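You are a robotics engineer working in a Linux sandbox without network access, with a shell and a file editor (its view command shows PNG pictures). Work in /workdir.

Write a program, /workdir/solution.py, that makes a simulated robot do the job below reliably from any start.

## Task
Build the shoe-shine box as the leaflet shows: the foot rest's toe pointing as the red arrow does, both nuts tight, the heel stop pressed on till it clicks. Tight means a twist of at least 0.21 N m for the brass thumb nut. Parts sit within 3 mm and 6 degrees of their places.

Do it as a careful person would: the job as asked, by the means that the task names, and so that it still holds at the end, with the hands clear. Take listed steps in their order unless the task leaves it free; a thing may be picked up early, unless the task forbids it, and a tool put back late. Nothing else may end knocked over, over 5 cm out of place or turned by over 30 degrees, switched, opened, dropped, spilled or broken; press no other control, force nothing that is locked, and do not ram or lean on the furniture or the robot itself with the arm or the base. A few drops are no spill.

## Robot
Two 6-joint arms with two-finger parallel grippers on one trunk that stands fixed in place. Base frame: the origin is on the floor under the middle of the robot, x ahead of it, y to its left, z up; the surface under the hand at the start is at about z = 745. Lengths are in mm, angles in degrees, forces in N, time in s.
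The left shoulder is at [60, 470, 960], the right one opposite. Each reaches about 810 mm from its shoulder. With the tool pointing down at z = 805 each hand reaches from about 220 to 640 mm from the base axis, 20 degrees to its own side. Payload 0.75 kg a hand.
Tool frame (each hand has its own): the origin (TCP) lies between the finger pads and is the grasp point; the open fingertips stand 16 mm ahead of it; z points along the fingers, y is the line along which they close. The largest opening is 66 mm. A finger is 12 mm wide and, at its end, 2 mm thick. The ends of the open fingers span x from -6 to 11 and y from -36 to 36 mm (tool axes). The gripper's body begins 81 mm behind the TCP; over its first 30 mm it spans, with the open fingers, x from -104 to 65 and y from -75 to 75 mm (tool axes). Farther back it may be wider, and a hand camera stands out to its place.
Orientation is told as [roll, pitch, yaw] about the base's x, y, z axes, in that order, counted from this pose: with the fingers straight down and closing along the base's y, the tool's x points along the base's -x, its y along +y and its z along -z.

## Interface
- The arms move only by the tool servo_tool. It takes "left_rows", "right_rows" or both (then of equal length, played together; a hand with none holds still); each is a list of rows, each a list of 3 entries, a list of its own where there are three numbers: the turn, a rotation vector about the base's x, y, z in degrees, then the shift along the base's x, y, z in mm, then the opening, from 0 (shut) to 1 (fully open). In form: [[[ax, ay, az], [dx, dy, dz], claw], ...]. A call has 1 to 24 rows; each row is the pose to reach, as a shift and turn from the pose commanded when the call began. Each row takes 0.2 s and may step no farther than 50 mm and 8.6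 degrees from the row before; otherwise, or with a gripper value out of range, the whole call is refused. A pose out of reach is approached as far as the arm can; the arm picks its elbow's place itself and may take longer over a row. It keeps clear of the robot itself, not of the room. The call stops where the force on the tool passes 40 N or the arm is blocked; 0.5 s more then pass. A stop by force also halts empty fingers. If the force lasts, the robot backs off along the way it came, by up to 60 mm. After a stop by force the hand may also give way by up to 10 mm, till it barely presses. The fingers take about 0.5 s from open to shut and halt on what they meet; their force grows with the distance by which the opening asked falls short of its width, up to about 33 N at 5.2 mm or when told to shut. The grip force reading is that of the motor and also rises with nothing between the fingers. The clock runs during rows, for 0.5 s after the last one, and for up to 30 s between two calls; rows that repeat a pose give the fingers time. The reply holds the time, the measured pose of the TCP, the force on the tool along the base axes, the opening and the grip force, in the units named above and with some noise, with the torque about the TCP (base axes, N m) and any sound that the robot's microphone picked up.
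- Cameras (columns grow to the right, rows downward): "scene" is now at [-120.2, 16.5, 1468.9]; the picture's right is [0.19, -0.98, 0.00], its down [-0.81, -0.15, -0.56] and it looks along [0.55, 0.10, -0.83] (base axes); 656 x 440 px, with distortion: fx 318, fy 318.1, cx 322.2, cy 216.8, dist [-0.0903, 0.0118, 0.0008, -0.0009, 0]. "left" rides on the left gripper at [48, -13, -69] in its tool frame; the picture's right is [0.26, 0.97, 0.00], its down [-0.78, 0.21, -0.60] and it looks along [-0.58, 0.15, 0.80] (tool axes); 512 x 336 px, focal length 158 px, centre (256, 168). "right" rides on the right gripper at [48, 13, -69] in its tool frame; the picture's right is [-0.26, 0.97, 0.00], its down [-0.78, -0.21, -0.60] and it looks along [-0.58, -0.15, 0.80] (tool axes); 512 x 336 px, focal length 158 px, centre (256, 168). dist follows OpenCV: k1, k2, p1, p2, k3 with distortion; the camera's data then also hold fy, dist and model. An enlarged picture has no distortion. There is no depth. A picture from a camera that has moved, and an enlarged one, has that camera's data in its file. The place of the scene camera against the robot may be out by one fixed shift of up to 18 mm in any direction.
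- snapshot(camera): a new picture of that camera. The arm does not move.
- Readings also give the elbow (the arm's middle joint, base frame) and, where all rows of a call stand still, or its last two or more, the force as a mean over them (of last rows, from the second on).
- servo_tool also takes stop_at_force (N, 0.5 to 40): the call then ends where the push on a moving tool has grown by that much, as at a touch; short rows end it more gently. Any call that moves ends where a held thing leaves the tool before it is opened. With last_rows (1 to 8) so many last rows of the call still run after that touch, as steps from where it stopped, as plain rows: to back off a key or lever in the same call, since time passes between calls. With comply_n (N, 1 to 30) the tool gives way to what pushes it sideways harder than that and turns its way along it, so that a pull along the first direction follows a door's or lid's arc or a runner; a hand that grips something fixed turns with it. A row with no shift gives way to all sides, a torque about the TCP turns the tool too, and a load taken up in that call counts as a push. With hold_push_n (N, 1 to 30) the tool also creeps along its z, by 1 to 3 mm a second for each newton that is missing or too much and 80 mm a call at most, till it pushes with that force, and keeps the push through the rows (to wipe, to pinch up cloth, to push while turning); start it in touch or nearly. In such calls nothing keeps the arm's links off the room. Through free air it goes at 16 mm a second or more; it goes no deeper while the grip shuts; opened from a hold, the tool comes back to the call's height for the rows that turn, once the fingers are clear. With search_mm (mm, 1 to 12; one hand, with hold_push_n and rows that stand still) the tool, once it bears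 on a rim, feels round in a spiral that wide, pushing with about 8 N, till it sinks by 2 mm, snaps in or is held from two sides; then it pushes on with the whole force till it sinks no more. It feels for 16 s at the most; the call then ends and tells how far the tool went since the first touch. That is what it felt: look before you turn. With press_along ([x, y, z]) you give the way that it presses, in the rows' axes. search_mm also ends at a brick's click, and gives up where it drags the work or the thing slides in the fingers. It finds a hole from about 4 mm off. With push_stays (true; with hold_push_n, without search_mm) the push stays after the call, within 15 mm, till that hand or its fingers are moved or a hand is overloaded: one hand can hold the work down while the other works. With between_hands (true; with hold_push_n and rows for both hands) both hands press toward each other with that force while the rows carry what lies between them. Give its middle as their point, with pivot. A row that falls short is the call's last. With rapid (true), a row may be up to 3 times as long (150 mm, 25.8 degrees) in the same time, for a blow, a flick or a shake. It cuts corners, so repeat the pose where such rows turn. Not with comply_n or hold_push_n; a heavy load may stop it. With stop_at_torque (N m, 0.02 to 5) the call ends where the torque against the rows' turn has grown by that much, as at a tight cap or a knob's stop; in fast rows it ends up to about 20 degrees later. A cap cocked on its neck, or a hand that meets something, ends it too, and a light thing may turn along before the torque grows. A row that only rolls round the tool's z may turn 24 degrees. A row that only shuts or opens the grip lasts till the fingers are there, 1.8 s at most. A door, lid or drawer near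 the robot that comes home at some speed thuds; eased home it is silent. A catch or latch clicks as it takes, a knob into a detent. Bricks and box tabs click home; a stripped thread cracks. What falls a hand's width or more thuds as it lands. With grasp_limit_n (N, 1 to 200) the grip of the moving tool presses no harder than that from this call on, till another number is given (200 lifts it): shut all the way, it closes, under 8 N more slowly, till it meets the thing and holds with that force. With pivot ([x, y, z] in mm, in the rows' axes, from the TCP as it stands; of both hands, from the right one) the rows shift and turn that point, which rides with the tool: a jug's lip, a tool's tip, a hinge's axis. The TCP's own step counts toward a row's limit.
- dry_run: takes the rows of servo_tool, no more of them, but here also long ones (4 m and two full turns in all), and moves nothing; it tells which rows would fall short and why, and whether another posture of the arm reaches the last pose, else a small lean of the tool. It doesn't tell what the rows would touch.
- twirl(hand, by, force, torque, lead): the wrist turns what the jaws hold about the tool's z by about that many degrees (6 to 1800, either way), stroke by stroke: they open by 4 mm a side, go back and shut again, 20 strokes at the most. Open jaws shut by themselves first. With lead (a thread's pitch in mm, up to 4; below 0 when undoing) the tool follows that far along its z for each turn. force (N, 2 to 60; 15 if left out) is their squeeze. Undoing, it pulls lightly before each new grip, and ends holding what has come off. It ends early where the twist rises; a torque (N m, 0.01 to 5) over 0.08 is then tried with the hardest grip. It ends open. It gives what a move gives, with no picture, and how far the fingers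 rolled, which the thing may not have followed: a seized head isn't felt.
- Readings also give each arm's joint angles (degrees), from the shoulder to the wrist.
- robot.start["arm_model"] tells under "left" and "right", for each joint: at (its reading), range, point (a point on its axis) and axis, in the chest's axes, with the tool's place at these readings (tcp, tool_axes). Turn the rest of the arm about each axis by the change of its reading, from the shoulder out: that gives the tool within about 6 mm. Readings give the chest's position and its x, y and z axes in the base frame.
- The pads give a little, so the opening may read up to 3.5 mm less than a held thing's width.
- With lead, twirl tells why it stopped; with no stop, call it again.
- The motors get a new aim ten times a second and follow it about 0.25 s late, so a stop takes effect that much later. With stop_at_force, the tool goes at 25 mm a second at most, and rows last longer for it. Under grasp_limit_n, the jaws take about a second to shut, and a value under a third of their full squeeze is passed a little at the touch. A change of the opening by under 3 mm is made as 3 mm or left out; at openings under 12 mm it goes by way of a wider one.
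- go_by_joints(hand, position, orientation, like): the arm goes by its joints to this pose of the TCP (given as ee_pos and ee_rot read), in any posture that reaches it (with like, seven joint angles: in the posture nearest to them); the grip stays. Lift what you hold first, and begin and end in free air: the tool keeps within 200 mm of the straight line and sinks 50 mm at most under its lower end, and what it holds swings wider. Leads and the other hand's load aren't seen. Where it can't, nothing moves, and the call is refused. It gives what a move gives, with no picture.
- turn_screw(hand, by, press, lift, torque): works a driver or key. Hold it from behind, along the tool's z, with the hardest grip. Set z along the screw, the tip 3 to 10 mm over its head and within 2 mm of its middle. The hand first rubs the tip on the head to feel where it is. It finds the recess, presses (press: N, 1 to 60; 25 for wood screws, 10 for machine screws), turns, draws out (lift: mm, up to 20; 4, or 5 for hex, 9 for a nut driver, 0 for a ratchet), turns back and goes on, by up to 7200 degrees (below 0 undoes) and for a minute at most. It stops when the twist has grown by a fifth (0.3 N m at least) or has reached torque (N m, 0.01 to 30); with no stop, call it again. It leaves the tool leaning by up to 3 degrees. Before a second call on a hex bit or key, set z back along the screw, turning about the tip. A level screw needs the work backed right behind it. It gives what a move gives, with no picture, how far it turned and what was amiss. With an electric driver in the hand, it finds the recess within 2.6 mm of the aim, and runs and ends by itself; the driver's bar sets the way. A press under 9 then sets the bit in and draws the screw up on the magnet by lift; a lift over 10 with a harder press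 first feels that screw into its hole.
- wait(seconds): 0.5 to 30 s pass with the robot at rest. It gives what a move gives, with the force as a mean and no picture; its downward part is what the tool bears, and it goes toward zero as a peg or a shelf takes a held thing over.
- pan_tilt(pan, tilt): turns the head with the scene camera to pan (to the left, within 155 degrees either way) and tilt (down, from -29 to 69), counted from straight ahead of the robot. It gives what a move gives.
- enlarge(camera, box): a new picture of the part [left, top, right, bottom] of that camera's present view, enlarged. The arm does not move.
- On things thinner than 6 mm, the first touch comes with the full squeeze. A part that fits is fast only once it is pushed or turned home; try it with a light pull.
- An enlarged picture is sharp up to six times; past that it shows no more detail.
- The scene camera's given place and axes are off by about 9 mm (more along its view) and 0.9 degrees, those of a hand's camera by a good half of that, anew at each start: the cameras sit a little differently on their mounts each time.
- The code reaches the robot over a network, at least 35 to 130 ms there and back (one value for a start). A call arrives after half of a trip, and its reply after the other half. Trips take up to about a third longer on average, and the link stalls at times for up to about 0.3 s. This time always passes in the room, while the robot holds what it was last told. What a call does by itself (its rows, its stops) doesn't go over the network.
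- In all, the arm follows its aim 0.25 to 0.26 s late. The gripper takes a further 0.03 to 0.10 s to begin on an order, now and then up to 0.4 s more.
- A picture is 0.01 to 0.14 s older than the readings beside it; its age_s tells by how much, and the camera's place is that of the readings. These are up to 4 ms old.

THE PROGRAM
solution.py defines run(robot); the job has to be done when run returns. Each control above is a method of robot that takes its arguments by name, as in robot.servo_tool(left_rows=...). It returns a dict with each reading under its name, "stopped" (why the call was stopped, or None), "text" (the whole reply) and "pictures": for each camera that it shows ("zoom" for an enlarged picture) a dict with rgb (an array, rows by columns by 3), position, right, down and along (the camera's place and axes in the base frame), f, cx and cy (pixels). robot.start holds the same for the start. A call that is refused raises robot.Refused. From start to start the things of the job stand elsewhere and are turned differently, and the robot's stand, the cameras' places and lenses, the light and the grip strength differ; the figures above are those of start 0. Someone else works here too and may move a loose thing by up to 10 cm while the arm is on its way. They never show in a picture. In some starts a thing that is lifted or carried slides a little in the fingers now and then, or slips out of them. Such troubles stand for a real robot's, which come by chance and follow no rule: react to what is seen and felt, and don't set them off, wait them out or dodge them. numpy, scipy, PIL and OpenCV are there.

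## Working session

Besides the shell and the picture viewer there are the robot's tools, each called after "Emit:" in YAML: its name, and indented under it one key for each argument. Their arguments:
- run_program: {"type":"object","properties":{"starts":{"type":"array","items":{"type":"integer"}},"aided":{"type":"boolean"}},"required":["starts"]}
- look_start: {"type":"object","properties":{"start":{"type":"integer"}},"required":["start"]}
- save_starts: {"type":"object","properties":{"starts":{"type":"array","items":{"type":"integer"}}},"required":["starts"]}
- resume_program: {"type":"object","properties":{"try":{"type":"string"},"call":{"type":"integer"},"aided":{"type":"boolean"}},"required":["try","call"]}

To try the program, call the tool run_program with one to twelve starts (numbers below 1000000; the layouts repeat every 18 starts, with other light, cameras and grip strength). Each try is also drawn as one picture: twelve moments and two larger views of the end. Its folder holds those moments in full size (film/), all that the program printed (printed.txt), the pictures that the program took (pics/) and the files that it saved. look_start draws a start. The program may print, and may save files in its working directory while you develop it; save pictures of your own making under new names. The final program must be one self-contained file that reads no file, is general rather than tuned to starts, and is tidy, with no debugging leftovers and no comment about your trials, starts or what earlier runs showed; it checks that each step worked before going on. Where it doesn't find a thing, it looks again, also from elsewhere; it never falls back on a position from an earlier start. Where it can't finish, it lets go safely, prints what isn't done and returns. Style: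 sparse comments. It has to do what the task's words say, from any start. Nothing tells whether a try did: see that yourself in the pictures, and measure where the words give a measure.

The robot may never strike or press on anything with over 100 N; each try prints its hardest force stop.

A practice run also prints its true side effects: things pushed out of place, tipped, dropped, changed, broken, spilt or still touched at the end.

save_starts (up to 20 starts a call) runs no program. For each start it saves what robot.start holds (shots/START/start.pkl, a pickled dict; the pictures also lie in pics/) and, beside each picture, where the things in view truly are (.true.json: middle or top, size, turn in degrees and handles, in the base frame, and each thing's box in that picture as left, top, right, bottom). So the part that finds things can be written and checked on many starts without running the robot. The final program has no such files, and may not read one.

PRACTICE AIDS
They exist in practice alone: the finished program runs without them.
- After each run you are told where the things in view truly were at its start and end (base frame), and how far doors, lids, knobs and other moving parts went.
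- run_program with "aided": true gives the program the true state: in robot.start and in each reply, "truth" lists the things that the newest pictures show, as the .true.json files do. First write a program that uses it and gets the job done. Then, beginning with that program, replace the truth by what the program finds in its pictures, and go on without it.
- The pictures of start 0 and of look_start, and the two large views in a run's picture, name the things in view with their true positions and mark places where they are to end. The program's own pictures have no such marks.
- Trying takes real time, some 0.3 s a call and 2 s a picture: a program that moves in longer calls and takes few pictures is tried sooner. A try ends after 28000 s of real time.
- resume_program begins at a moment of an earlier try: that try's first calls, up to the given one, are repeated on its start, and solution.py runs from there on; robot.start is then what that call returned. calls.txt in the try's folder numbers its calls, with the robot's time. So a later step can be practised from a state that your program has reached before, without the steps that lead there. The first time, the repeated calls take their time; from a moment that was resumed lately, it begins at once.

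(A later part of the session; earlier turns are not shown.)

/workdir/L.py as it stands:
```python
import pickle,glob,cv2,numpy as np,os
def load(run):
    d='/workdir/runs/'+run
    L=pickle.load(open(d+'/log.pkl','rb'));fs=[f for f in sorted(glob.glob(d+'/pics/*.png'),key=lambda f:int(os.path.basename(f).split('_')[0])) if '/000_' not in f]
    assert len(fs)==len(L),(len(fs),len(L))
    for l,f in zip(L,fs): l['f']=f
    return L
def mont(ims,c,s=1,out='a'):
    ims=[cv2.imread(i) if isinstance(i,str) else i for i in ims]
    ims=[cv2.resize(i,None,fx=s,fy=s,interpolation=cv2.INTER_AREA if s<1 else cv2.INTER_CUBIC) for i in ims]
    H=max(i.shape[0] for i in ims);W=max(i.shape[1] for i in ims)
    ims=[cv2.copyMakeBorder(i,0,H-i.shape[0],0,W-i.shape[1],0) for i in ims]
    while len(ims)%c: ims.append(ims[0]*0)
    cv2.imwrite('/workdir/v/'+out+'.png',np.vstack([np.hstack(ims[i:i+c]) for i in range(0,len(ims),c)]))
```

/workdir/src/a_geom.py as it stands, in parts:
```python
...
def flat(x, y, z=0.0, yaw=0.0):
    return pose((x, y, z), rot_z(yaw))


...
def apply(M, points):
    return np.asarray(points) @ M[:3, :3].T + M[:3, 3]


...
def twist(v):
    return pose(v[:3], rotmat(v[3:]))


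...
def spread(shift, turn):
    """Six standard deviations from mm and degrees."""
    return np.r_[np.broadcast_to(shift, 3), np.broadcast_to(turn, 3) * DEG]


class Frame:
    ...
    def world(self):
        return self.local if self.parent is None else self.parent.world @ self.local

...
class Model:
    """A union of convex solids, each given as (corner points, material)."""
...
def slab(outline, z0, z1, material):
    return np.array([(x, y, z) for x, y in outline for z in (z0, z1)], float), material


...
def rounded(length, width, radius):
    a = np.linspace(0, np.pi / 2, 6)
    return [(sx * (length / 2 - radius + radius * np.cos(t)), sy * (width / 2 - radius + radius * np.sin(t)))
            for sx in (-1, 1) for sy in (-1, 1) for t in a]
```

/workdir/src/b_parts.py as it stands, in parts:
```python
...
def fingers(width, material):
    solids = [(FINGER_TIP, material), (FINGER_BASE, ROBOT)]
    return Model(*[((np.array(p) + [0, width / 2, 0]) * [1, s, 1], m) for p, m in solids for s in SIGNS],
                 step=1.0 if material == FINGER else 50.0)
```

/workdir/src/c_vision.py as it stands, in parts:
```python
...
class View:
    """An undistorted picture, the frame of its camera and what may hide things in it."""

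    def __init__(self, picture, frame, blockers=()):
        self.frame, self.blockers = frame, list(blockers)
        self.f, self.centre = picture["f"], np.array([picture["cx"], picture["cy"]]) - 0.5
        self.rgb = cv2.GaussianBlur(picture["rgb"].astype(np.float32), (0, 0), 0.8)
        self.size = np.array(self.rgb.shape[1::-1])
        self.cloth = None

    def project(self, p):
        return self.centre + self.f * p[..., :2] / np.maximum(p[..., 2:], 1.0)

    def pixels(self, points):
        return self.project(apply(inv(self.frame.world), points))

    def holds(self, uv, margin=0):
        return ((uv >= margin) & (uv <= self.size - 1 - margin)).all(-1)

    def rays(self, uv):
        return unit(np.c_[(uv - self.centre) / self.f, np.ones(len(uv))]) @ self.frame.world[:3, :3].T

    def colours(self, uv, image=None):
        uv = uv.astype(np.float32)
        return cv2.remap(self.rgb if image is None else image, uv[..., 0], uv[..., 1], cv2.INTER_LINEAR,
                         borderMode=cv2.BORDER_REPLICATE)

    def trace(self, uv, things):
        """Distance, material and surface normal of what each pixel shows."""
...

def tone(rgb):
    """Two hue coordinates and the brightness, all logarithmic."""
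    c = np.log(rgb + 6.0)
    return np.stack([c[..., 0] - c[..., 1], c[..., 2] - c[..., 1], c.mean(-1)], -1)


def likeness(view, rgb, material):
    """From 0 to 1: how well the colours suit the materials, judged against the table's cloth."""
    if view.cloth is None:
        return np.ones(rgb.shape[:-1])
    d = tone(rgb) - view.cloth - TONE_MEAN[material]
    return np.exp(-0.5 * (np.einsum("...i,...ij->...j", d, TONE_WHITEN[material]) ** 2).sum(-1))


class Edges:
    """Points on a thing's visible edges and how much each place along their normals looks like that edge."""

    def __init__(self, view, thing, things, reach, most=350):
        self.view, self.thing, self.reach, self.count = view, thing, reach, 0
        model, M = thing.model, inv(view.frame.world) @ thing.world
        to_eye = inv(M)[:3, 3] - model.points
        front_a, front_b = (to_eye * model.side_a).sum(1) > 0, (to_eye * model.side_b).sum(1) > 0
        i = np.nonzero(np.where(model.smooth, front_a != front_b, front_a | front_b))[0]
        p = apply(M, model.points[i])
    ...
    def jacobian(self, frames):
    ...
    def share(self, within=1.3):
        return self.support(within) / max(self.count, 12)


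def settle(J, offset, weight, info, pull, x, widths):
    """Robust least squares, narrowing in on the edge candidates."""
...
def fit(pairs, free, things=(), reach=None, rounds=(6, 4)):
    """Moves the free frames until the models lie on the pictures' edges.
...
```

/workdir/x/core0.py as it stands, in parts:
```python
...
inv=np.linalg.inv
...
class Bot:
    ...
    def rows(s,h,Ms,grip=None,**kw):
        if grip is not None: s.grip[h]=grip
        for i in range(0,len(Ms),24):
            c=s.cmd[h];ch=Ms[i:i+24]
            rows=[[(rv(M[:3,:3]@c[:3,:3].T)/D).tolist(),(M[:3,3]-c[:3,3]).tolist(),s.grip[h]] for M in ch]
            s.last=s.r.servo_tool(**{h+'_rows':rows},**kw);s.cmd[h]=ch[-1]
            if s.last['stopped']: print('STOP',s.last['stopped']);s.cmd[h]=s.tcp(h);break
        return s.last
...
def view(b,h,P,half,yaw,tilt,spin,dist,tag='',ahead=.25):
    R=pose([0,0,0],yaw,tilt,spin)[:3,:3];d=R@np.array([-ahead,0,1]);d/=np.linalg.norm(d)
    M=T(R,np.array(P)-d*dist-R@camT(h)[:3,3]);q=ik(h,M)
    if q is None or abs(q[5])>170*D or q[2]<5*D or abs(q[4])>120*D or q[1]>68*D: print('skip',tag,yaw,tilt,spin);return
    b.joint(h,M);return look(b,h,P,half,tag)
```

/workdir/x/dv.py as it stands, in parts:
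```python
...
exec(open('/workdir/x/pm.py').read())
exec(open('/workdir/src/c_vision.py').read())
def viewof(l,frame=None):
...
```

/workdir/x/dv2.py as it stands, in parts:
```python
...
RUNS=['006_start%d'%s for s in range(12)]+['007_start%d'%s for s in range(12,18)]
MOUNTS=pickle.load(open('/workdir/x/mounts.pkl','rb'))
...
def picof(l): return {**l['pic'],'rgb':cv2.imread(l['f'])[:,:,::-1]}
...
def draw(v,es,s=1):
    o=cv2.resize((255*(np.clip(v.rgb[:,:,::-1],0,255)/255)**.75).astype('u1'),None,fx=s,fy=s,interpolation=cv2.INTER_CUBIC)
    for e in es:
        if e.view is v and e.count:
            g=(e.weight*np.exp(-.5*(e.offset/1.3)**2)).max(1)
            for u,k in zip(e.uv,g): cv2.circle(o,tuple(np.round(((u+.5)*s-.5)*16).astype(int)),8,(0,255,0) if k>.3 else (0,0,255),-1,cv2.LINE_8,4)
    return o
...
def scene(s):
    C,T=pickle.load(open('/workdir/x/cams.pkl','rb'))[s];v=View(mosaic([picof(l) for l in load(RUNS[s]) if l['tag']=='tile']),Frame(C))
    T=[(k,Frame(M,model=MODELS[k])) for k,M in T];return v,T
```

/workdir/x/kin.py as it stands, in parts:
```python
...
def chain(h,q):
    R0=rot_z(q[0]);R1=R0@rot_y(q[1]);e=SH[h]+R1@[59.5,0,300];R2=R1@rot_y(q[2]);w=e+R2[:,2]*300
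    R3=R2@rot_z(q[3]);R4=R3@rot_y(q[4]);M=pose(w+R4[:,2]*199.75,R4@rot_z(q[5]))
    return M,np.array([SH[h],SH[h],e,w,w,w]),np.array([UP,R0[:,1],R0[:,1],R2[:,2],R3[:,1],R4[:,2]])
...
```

View /workdir/v/a.png

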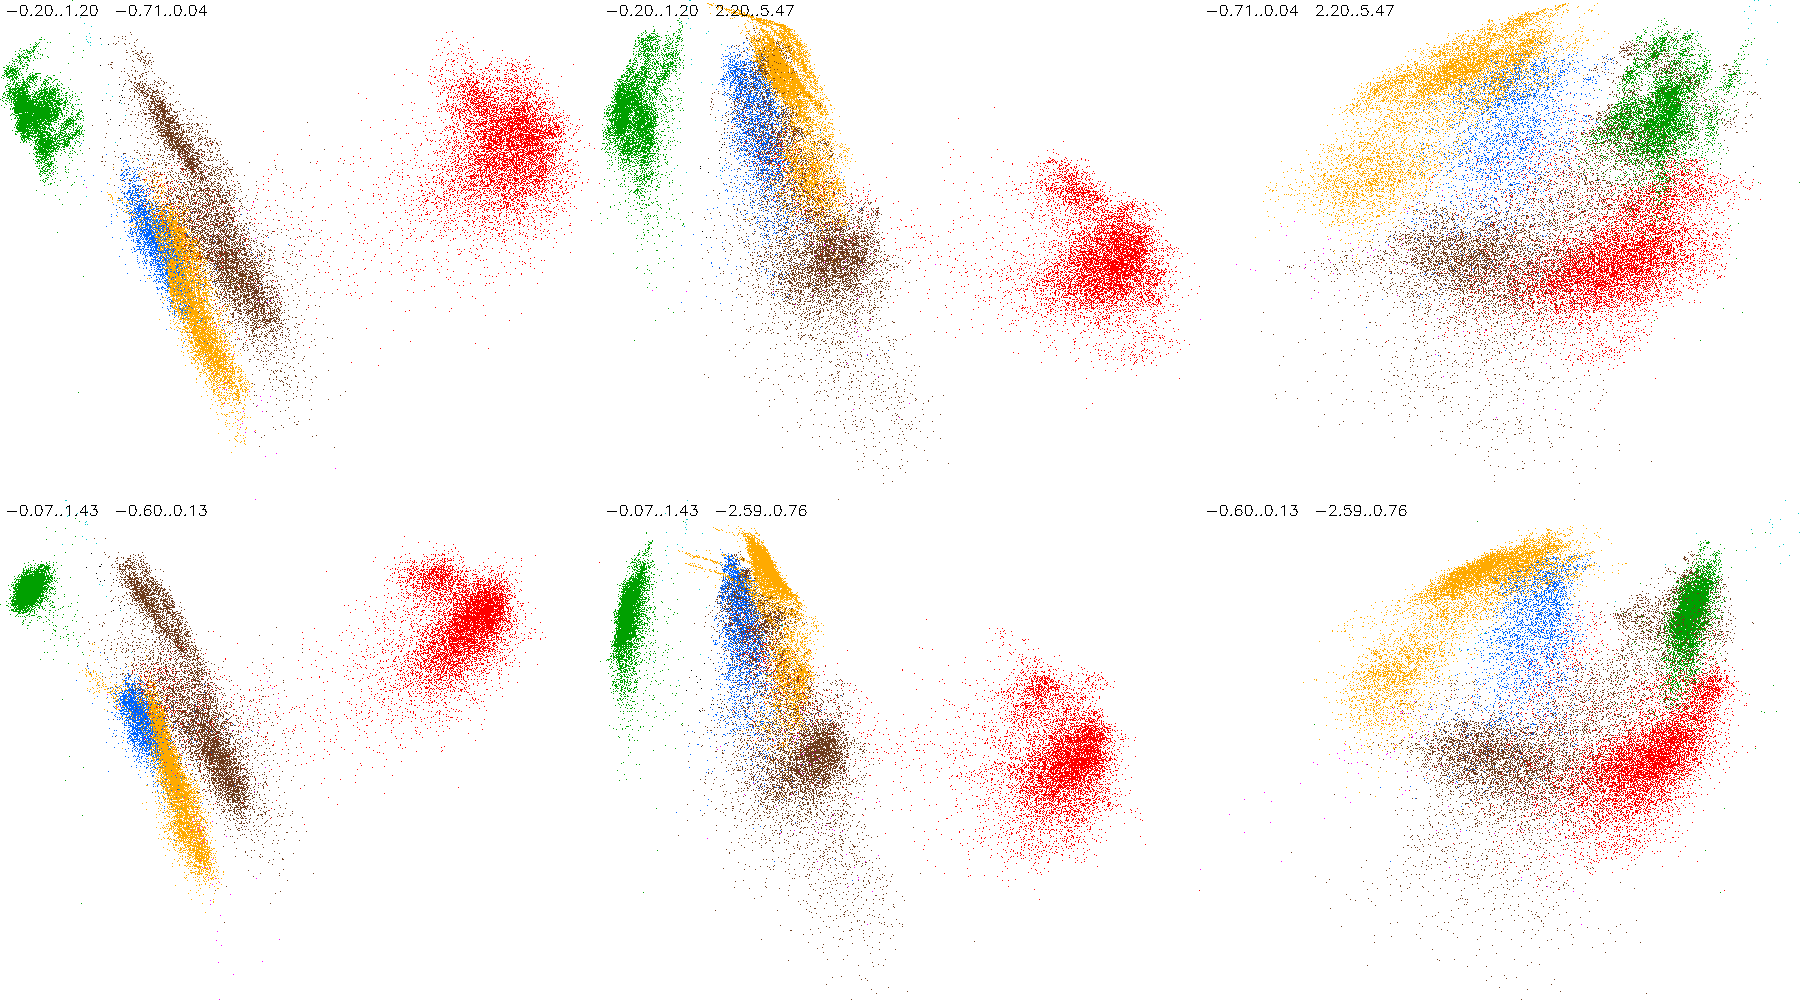

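```bash
cd /workdir && python - <<'E'
import re
s=open('src/c_vision.py').read()
a=s.index('def tone(rgb)');b=s.index('class Edges')
s=s[:a]+'''def tone(rgb):
    """Two hue coordinates and the brightness, all logarithmic."""
    c = np.log(rgb + 6.0)
    return np.stack([c[..., 0] - c[..., 1], c[..., 2] - c[..., 1], c.mean(-1)], -1)


def cloth_hue(view):
    x, y = np.meshgrid(np.arange(240, 700, 8), np.arange(-440, 560, 8))
    uv = view.pixels(np.c_[x.ravel(), y.ravel(), np.full(x.size, TABLE_Z)])
    t = tone(view.colours(uv[view.holds(uv, 3)][None]))[0]
    t = t[t[:, 2] > 4]
    return np.r_[np.median(t[t[:, 0] < np.percentile(t[:, 0], 10) + 0.08], axis=0)[:2], 0]


def likeness(view, rgb, material):
    """From 0 to 1: how well the colours suit the materials, with hues judged against the table's cloth."""
    if view.cloth is None:
        return np.ones(rgb.shape[:-1])
    d = tone(rgb) - view.cloth - TONE_MEAN[material]
    return np.exp(-0.5 * np.einsum("...i,...ij,...j->...", d, TONE_INFO[material], d))


'''+s[b:]
s=s.replace('''    def __init__(self, picture, frame, blockers=()):
        self.frame, self.blockers = frame, list(blockers)''','''    def __init__(self, picture, frame, cloth=None, blockers=()):
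        self.frame, self.cloth, self.blockers = frame, cloth, list(blockers)''').replace("        self.cloth = None\n","")
open('src/c_vision.py','w').write(s)
E
cat > t14.py <<'E'
exec(open('x/dv2.py').read())
# labelled colours from scene and hand views
rng=np.random.default_rng(0);R=[];AD=pickle.load(open('x/armdata.pkl','rb'));extra={};hv={}
def blobs(v,mask,lo,hi,z):
    n,lab,st,ce=cv2.connectedComponentsWithStats(cv2.morphologyEx(mask.astype('u1'),cv2.MORPH_OPEN,np.ones((5,5))))
    out=[]
    for k in np.argsort(-st[:,4]):
        if lo<st[k,4]<hi:
            r=v.rays(ce[k][None])[0];e=v.frame.world[:3,3];p=e+r*(745+z-e[2])/r[2]
            if 240<p[0]<860 and -600<p[1]<100 and not(p[0]>690 and p[1]>-230): out.append(p)
    return out
def sample(v,T,n):
    TT=[t for _,t in T];rows=[]
    for k,t in T+[('all',None)]:
        if t is None: uv=v.pixels(np.c_[rng.uniform(240,680,n*2),rng.uniform(-450,570,n*2),np.full(n*2,745)])
        else:
            c=apply(inv(v.frame.world)@t.world,t.model.corners)
            if c[:,2].min()<30: continue
            uv=v.project(c);uv=rng.uniform(uv.min(0),uv.max(0),(n*(3 if k in('floor','rack','foot rest') else 1),2))
        uv=uv[v.holds(uv,3)]
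        if len(uv)<3: continue
        m=np.array([v.trace(uv+d,TT)[1] for d in([0,0],[2,0],[-2,0],[0,2],[0,-2])]);ok=(m==m[0]).all(0)&((m[0]!=CLOTH)|(t is None)|(k!='floor'));rows.append(np.c_[tone(v.colours(uv[None]))[0]-v.cloth,m[0]][ok])
    return np.vstack(rows)
for s in range(18):
    v,T=scene(s);v.cloth=cl=cloth_hue(v);tn=tone(v.rgb)-cl;v.cloth=None
    nuts=blobs(v,(tn[...,1]<-.15)&(tn[...,0]<.14-.22*tn[...,1])&(tn[...,0]>.05),150,1500,10)[:2];heel=blobs(v,(tn[...,2]<4.2)&(abs(tn[...,0]-.13)<.07)&(tn[...,1]>.03),300,1800,8)[:1];o=[]
    for k,ps in(('nut',nuts),('heel stop',heel)):
        for p in ps:
            best=[]
            for y in range(0,180,20 if k!='nut' else 180):
                F=Frame(flat(p[0],p[1],745,y*DEG),model=MODELS[k]);es,_=fit([(v,F)],{F:spread([3,3,0],[0,0,10*(k!='nut')])},reach=14);best.append((es[0].share(),F))
            q,F=max(best,key=lambda b:b[0]);o.append('%s(%d,%d)%.1f'%(k[0],*F.local[:2,3],q))
            if q>.55: T.append((k,F))
    extra[s]=[(k,F.local) for k,F in T];v.cloth=cl;R.append(sample(v,T,300));L=load(RUNS[s]);cs={}
    for d in AD:
        if d['s']==s and d['tag']=='floor' and d['share']>.8:
            l=L[d['i']];tool=Frame(d['true'].copy());w=View(picof(l),Frame(MOUNTS[RUNS[s],d['h']],tool),None,[Frame(np.eye(4),tool,fingers(66,FINGER))])
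            fit([(w,t) for k,t in T if k in('floor','bridge','rail','side wall','post','foot rest')],{tool:spread(2,.5)},[t for _,t in T],rounds=(10,5));cs.setdefault(d['h'],[]).append((w,cloth_hue(w),d['i'],tool.local))
    for h,c in cs.items():
        m=np.median([x[1] for x in c],0);o.append(str(m[:2])+str(np.std([x[1] for x in c],0)[:2]));hv[s,h]=(m,[(x[2],x[3]) for x in c])
        for w,*_ in c[:4]: w.cloth=m;R.append(sample(w,T+[('f',w.blockers[0])],60))
    print(s,*o)
pickle.dump((np.vstack(R),extra,hv),open('x/col2.pkl','wb'))
R=np.vstack(R);cols={0:(0,160,0),1:(0,170,255),2:(30,60,110),3:(0,0,255),4:(0,220,220),5:(0,0,0),6:(200,200,0),7:(255,0,255),8:(255,100,0),10:(128,128,128),11:(128,128,128)};ims=[];R=R[rng.permutation(len(R))[:70000]]
for a,b in((0,1),(0,2),(1,2)):
    o=np.full((600,640,3),255,'u1');lo=np.array([-.1,-1.4,2]);hi=np.array([1.4,.3,5.6])
    for r in R:
        if (r[:3]>lo).all() and (r[:3]<hi).all(): o[int(599*(hi[b]-r[b])/(hi[b]-lo[b])),int(639*(r[a]-lo[a])/(hi[a]-lo[a]))]=cols[int(r[3])]
    ims.append(o)
mont(ims,3)
E
export OMP_NUM_THREADS=1 OPENBLAS_NUM_THREADS=1; time python t14.py
```

```text
0 n(358,-435)0.5 n(405,-239)0.4 h(511,-509)0.7 [-0.16 -0.14][0. 0.] [-0.09 -0.18][0. 0.]
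1 n(414,-233)0.9 n(464,-385)0.6 [-0.17 -0.11][0.01 0.  ] [-0.15 -0.11][0.01 0.  ]
2 n(406,-502)0.9 n(274,-286)0.5 [-0.11 -0.14][0.01 0.  ] [-0.23 -0.04][0. 0.]
3 n(308,22)0.8 n(412,-38)0.9 [-0.07 -0.18][0. 0.] [-0.07 -0.16][0.01 0.  ]
4 n(316,-308)0.5 n(326,-316)0.9 h(436,-329)0.7 [-0.07 -0.2 ][0. 0.] [-0.08 -0.21][0. 0.]
5 n(419,-305)0.5 n(378,-172)0.3 [-0.11 -0.13][0.   0.01] [-0.13 -0.12][0.   0.01]
6 n(392,-213)0.4 h(518,-449)0.7 [-0.13 -0.13][0. 0.] [-0.11 -0.12][0.   0.01]
7 n(324,-300)0.9 n(267,-27)0.7 [-0.13 -0.11][0.01 0.  ] [-0.14 -0.12][0.01 0.  ]
8 n(309,-233)0.9 n(352,-122)0.9 h(381,-550)0.4 [-0.1  -0.14][0. 0.] [-0.08 -0.15][0. 0.]
9 n(360,-250)0.9 n(406,-419)0.9 [-0.13 -0.11][0. 0.] [-0.12 -0.11][0.01 0.  ]
10 n(410,-321)0.5 h(301,-145)0.6 [-0.2  -0.08][0. 0.] [-0.16 -0.09][0.   0.01]
11 n(332,-415)0.4 h(686,-484)0.7 [-0.14 -0.11][0. 0.] [-0.08 -0.14][0. 0.]
12 n(373,-314)0.4 h(718,-500)0.7 [-0.1 -0.1][0.   0.01] [-0.01 -0.2 ][0. 0.]
13 n(388,-106)0.9 n(604,46)0.6 [-0.08 -0.15][0. 0.] [-0.03 -0.22][0.01 0.01]
14 n(505,-318)0.4 h(453,-438)0.7 [-0.11 -0.15][0. 0.] [-0.08 -0.18][0. 0.]
15 n(453,-396)0.6 n(349,-146)0.4 h(274,-219)0.6 [-0.12 -0.13][0. 0.] [-0.14 -0.09][0. 0.]
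16 n(477,-318)0.5 h(474,-123)0.7 [-0.12 -0.15][0. 0.] [-0.1 -0.2][0. 0.]
17 n(352,-312)0.4 n(362,-320)0.9 h(674,-419)0.7 [-0.11 -0.07][0.01 0.  ] [-0.18 -0.05][0.01 0.  ]
real	1m8.303s
user	1m7.656s
sys	0m0.528s
```

View /workdir/v/a.png

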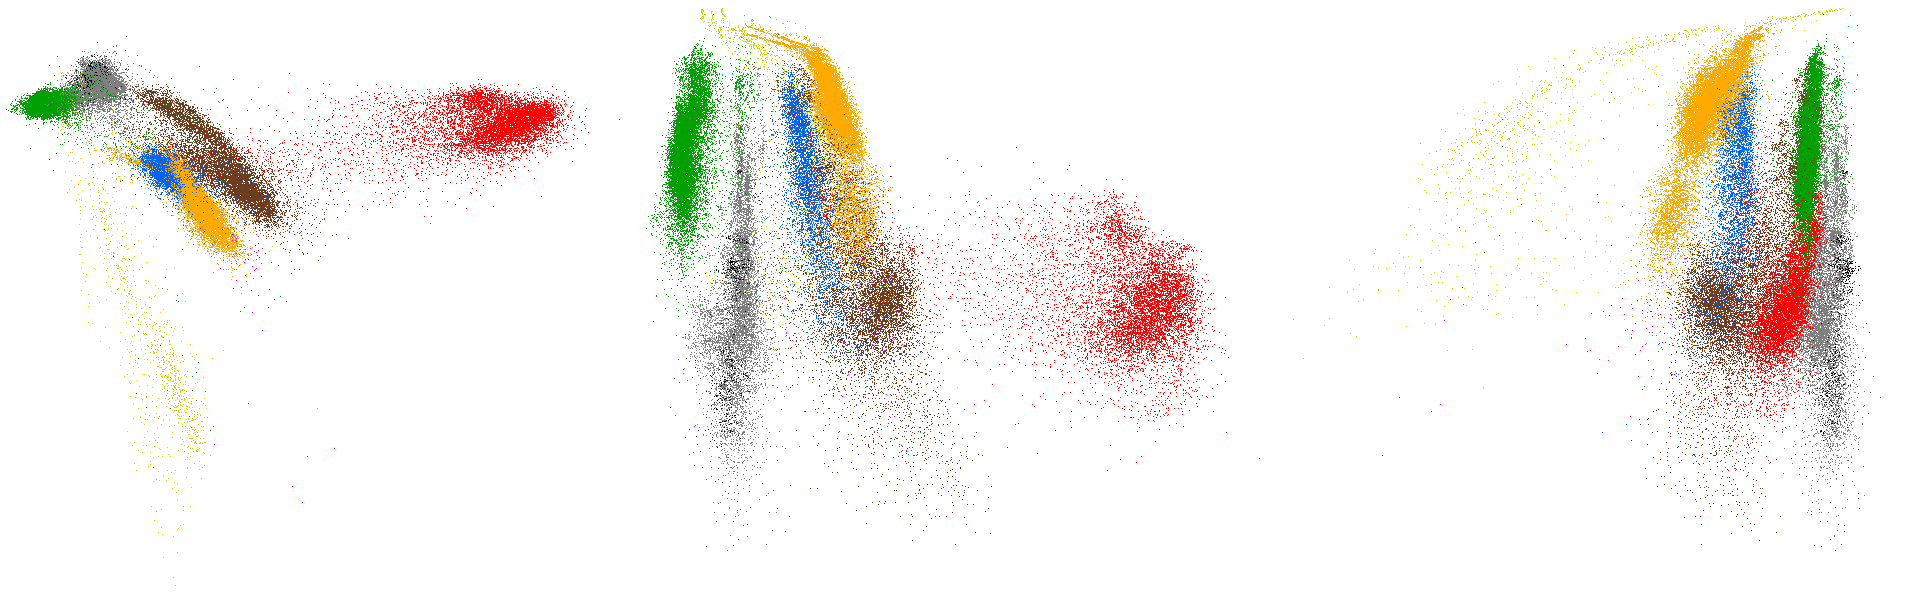

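```bash
cd /workdir && cat >> x/dv2.py <<'E'
def owners(solids,step=1.0):
    out=[];base=0
    for points,_ in solids:
        hull=ConvexHull(points);_,first,face=np.unique(hull.equations.round(4)+0.0,axis=0,return_index=True,return_inverse=True);face=face.ravel()
        for i,j in zip(*np.nonzero(face[:,None]<face[hull.neighbors])):
            ia,ib=np.delete(hull.simplices[i],j);n=int(np.ceil(norm(points[ib]-points[ia])/step))
            out+= [(base+ia,base+ib,(k+.5)/n) for k in range(n)]
        base+=len(points)
    return np.array(out)
def tune(f,d,sets,its=(8,6,5,4,4),sig=2.,least=.25):
    """sets: (views, frames with this model, other things, free)"""
    keys=list(d)
    for R in its:
        S=f(**d);m=Model(*S);ow=owners(S);ia,ib,fr=ow[:,0].astype(int),ow[:,1].astype(int),ow[:,2:];dP=[]
        for k in keys: c=(np.vstack([p for p,_ in f(**{**d,k:d[k]+.01})])-m.corners)/.01;dP.append(c[ia]*(1-fr)+c[ib]*fr)
        Hs=np.eye(len(keys))/sig**2;g=np.zeros(len(keys));keep=[];alles=[]
        for views,Fs,others,free in sets:
            for F in Fs: F.model=m
            Js=[];es=[];frames=list(free)
            for v in views:
                for F in Fs+[o for o in others if any(fr_ in v.frame.chain() for fr_ in frames)]:
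                    e=Edges(v,F,Fs+others,R if F in Fs else 4,most=500)
                    if not e.count or e.share(R/2)<least: continue
                    M=inv(v.frame.world)@F.world;p=e.p;pull=np.c_[e.across,-(e.across*p[:,:2]).sum(1)/p[:,2]]*(v.f/p[:,2:])@M[:3,:3]
                    Js.append(np.c_[e.jacobian(frames),np.array([(pull*x[e.index]).sum(1)*(F in Fs) for x in dP]).T]);es.append(e)
            if not es: continue
            n=6*len(frames);s=np.r_[np.concatenate(list(free.values()))+1e-6,np.full(len(keys),sig)];info=np.diag(1/s**2)
            x,H,_=settle(np.vstack(Js),np.vstack([e.offset for e in es]),np.vstack([e.weight for e in es]),info,0*s,0*s,[R/2,R/2,R/3,R/4,R/4])
            Sx=inv(inv(H)[n:,n:]);Hs+=Sx-info[n:,n:];g+=Sx@x[n:];keep.append((frames,x,H,n));alles+=[e for e in es if e.thing in Fs]
        dx=np.linalg.solve(Hs,g)
        for frames,x,H,n in keep:
            for F,vv in zip(frames,(x[:n]-np.linalg.solve(H[:n,:n],H[:n,n:]@(dx-x[n:]))).reshape(-1,6)): F.local=F.local@twist(vv)
        for k,x in zip(keys,dx): d[k]+=x
    print(', '.join('%s=%.2f(%.2f)'%(k,d[k],e) for k,e in zip(keys,np.sqrt(np.diag(inv(Hs))))),'share %.2f'%np.mean([e.share() for e in alles]));return alles
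def handviews(s,cloth=True):
    _,extra,hv=pickle.load(open('/workdir/x/col2.pkl','rb'));L=load(RUNS[s]);out=[]
    for h in('left','right'):
        for i,M in hv[s,h][1]:
            tool=Frame(M);out.append(View(picof(L[i]),Frame(MOUNTS[RUNS[s],h],tool),hv[s,h][0] if cloth else None,[Frame(np.eye(4),tool,fingers(66,ROBOT))]))
    return out,[(k,Frame(M,model=MODELS[k])) for k,M in extra[s]]
E
cat > t15.py <<'E'
exec(open('x/dv2.py').read())
R,extra,hv=pickle.load(open('x/col2.pkl','rb'))
for m,n in((CLOTH,'CLOTH'),(PINE,'PINE'),(WALNUT,'WALNUT'),(RED,'RED'),(BRASS,'BRASS'),(BLACK,'BLACK'),(STEEL,'STEEL'),(HOLE,'HOLE'),(BIRCH,'BIRCH'),(FINGER,'FINGER')):
    X=R[R[:,3]==m,:3];mu=np.median(X,0);C=np.cov(X.T)
    for k in range(10):
        d=np.einsum('ni,ij,nj->n',X-mu,inv(C),X-mu);w=d<16;mu=X[w].mean(0);C=np.cov(X[w].T)
    # hue = mean + slope*brightness
    sl=C[:2,2]/C[2,2];Cr=C[:2,:2]-np.outer(sl,sl)*C[2,2];k=Cr[0,1]/Cr[1,1]
    print(n,len(X),mu,'sd',np.sqrt([Cr[0,0]-k*k*Cr[1,1],Cr[1,1],C[2,2]]).round(3),'slopes',np.r_[k,sl].round(3),w.mean().round(2))
def leaf(w,h,d): return [(np.array([(x,y,z) for x,z in((0,0),(d,h),(d+5,0)) for y in(-w/2,w/2)]),PAPER)]
sets=[]
for s,(x,y,yaw) in {6:(738,-15,0),3:(738,135,0),13:(727,70,0),9:(735,0,0)}.items():
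    vs,T=handviews(s,0);v,_=scene(s);F=Frame(flat(x,y,745,yaw*DEG));sets.append(([v]+vs,[F],[t for _,t in T],{F:spread([5,5,0],[0,0,1])}))
es=tune(leaf,dict(w=420.,h=265.,d=115.),sets,its=(30,24,20,14,10,6,4),sig=15,least=.1)
ims=[draw(e.view,[e]) for e in es if e.view.size[0]<600][:4]
def heel(a,b,h,r): return [slab(rounded(a,b,r),0,h,BLACK)]
sets=[]
for s in(0,4,6,10,11,12,14,15,16,17):
    vs,T=handviews(s,0);v,_=scene(s);F=[t for k,t in T if k=='heel stop'][0];sets.append(([v]+vs,[F],[t for _,t in T if t is not F],{F:spread([3,3,0],[0,0,5])}))
es=tune(heel,dict(a=16.,b=34.5,h=16.,r=3.2),sets,its=(10,8,6,5,4,4))
for e in [e for e in es if e.view.size[0]>600][:8]:
    c=(e.uv.mean(0)).astype(int);ims.append(draw(e.view,[e],4)[4*c[1]-160:4*c[1]+160,4*c[0]-200:4*c[0]+200])
mont(ims,4,.95)
E
export OMP_NUM_THREADS=1 OPENBLAS_NUM_THREADS=1; time python t15.py
```

```text
CLOTH 48583 [0.01 0.   4.68] sd [0.02 0.01 0.25] slopes [0.3  0.04 0.03] 0.93
PINE 47301 [ 0.36 -0.27  4.89] sd [0.02 0.04 0.28] slopes [-0.42 -0.1   0.16] 0.95
WALNUT 29909 [ 0.42 -0.17  3.95] sd [0.04 0.07 0.47] slopes [-0.77 -0.11  0.16] 0.98
RED 29213 [ 1.06 -0.05  3.79] sd [0.09 0.04 0.25] slopes [ 1.03 -0.08  0.12] 0.93
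BRASS 3307 [ 0.24 -0.61  4.81] sd [0.04 0.21 0.51] slopes [-0.29 -0.11  0.45] 0.99
BLACK 2255 [0.12 0.08 3.71] sd [0.02 0.02 0.39] slopes [0.07 0.03 0.04] 0.94
STEEL 319 [ 0.28 -0.15  4.73] sd [0.02 0.1  0.31] slopes [-0.65 -0.25  0.41] 0.97
HOLE 423 [ 0.44 -0.39  3.75] sd [0.03 0.09 0.23] slopes [-0.58  0.    0.06] 0.8
BIRCH 14079 [ 0.29 -0.19  4.5 ] sd [0.02 0.03 0.38] slopes [-0.34 -0.07  0.05] 0.95
FINGER 17275 [0.13 0.05 3.83] sd [0.03 0.03 0.49] slopes [-0.01  0.02  0.02] 0.98
w=422.20(0.17), h=240.82(0.21), d=133.25(0.56) share 0.82
a=17.81(0.20), b=37.60(0.30), h=16.73(0.19), r=4.50(0.48) share 0.83
real	0m11.818s
user	0m10.206s
sys	0m1.334s
```

View /workdir/v/a.png

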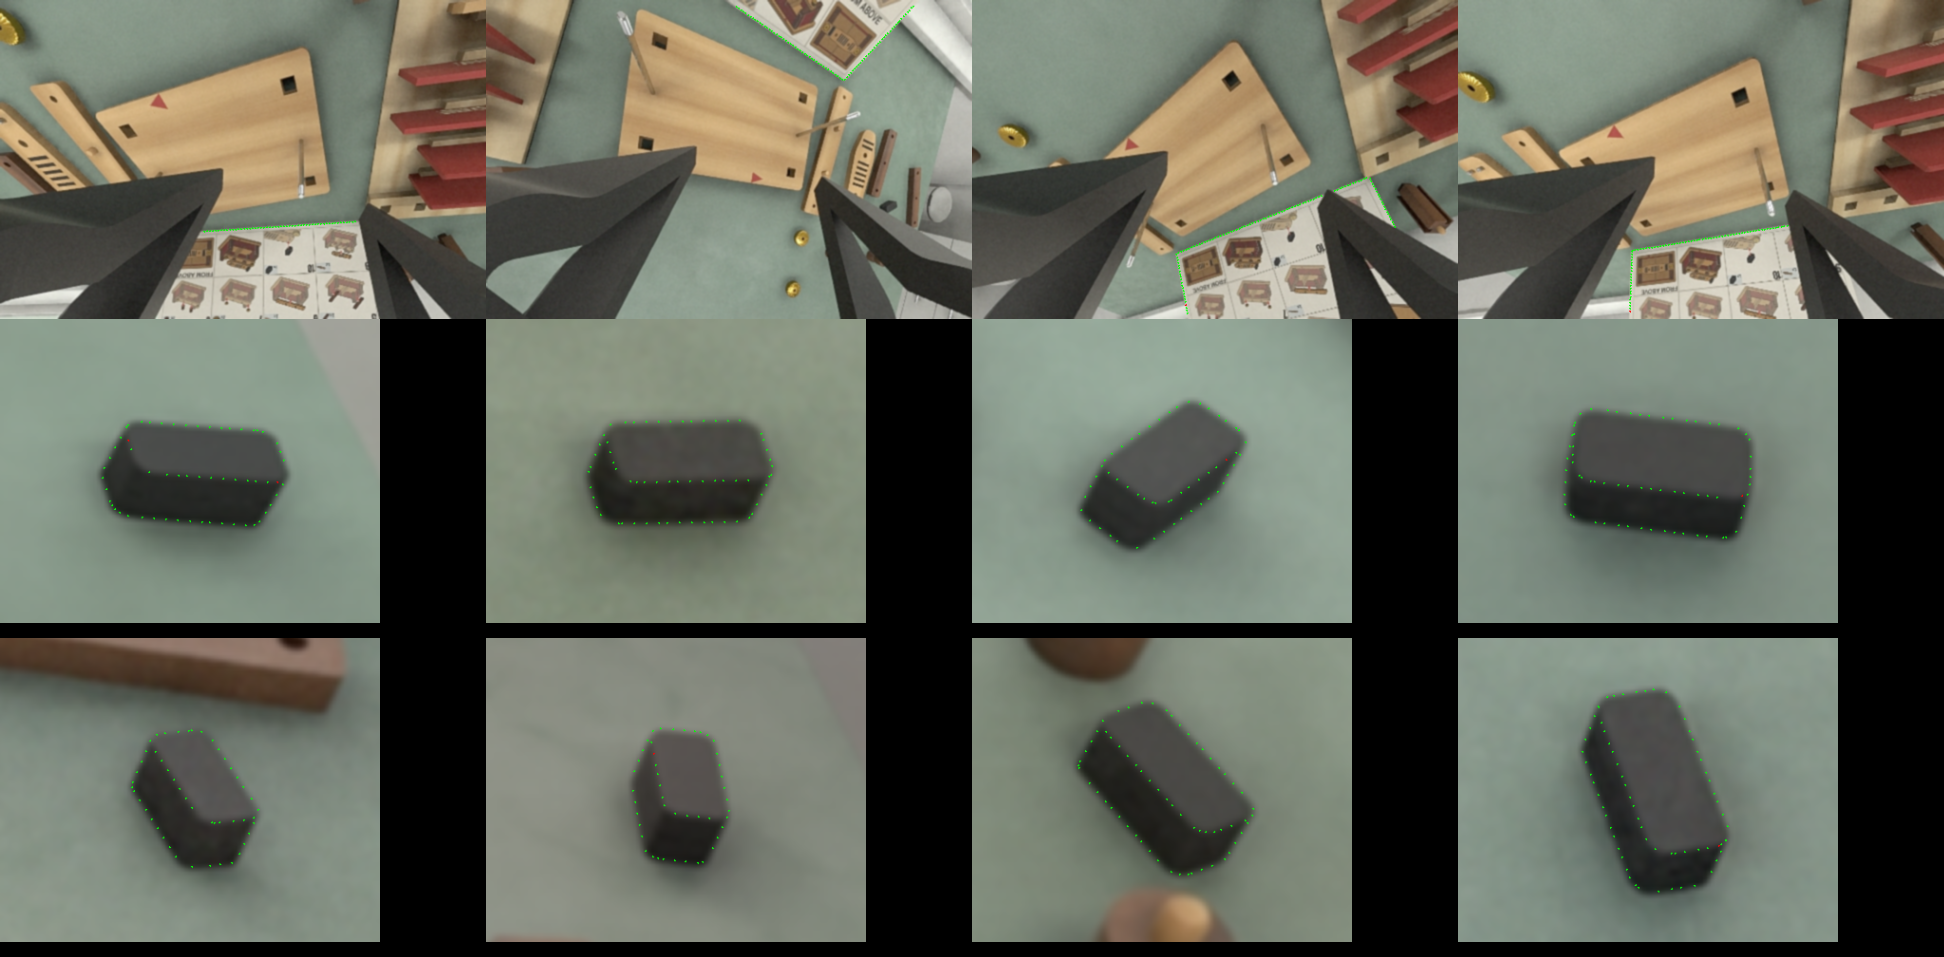

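```bash
cd /workdir; ls; ls src x runs; wc -l src/*.py x/*.py
```

```text
L.py
m.py
pics
runs
shots
solution.py
src
start0
t1.py
t10.py
t11.py
t12.py
t13.py
t14.py
t15.py
t2.py
t3.py
t4.py
t5.py
t6.py
t7.py
t8.py
t9.py
v
x
runs:
002_start0
003_start0
003_start1
003_start12
003_start7
004_start0
005_start0
006_start0
006_start1
006_start10
006_start11
006_start2
006_start3
006_start4
006_start5
006_start6
006_start7
006_start8
006_start9
007_start12
007_start13
007_start14
007_start15
007_start16
007_start17
008_start0
008_start1
009_start1
010_start1

src:
a_geom.py
b_parts.py
c_vision.py

x:
armdata.pkl
cams.pkl
col.pkl
col2.pkl
core0.py
dv.py
dv2.py
kin.py
mounts.pkl
plot.py
pm.py
rect.py
  174 src/a_geom.py
   52 src/b_parts.py
  196 src/c_vision.py
   79 x/core0.py
   65 x/dv.py
   80 x/dv2.py
   18 x/kin.py
   11 x/plot.py
   34 x/pm.py
   14 x/rect.py
  723 total
```

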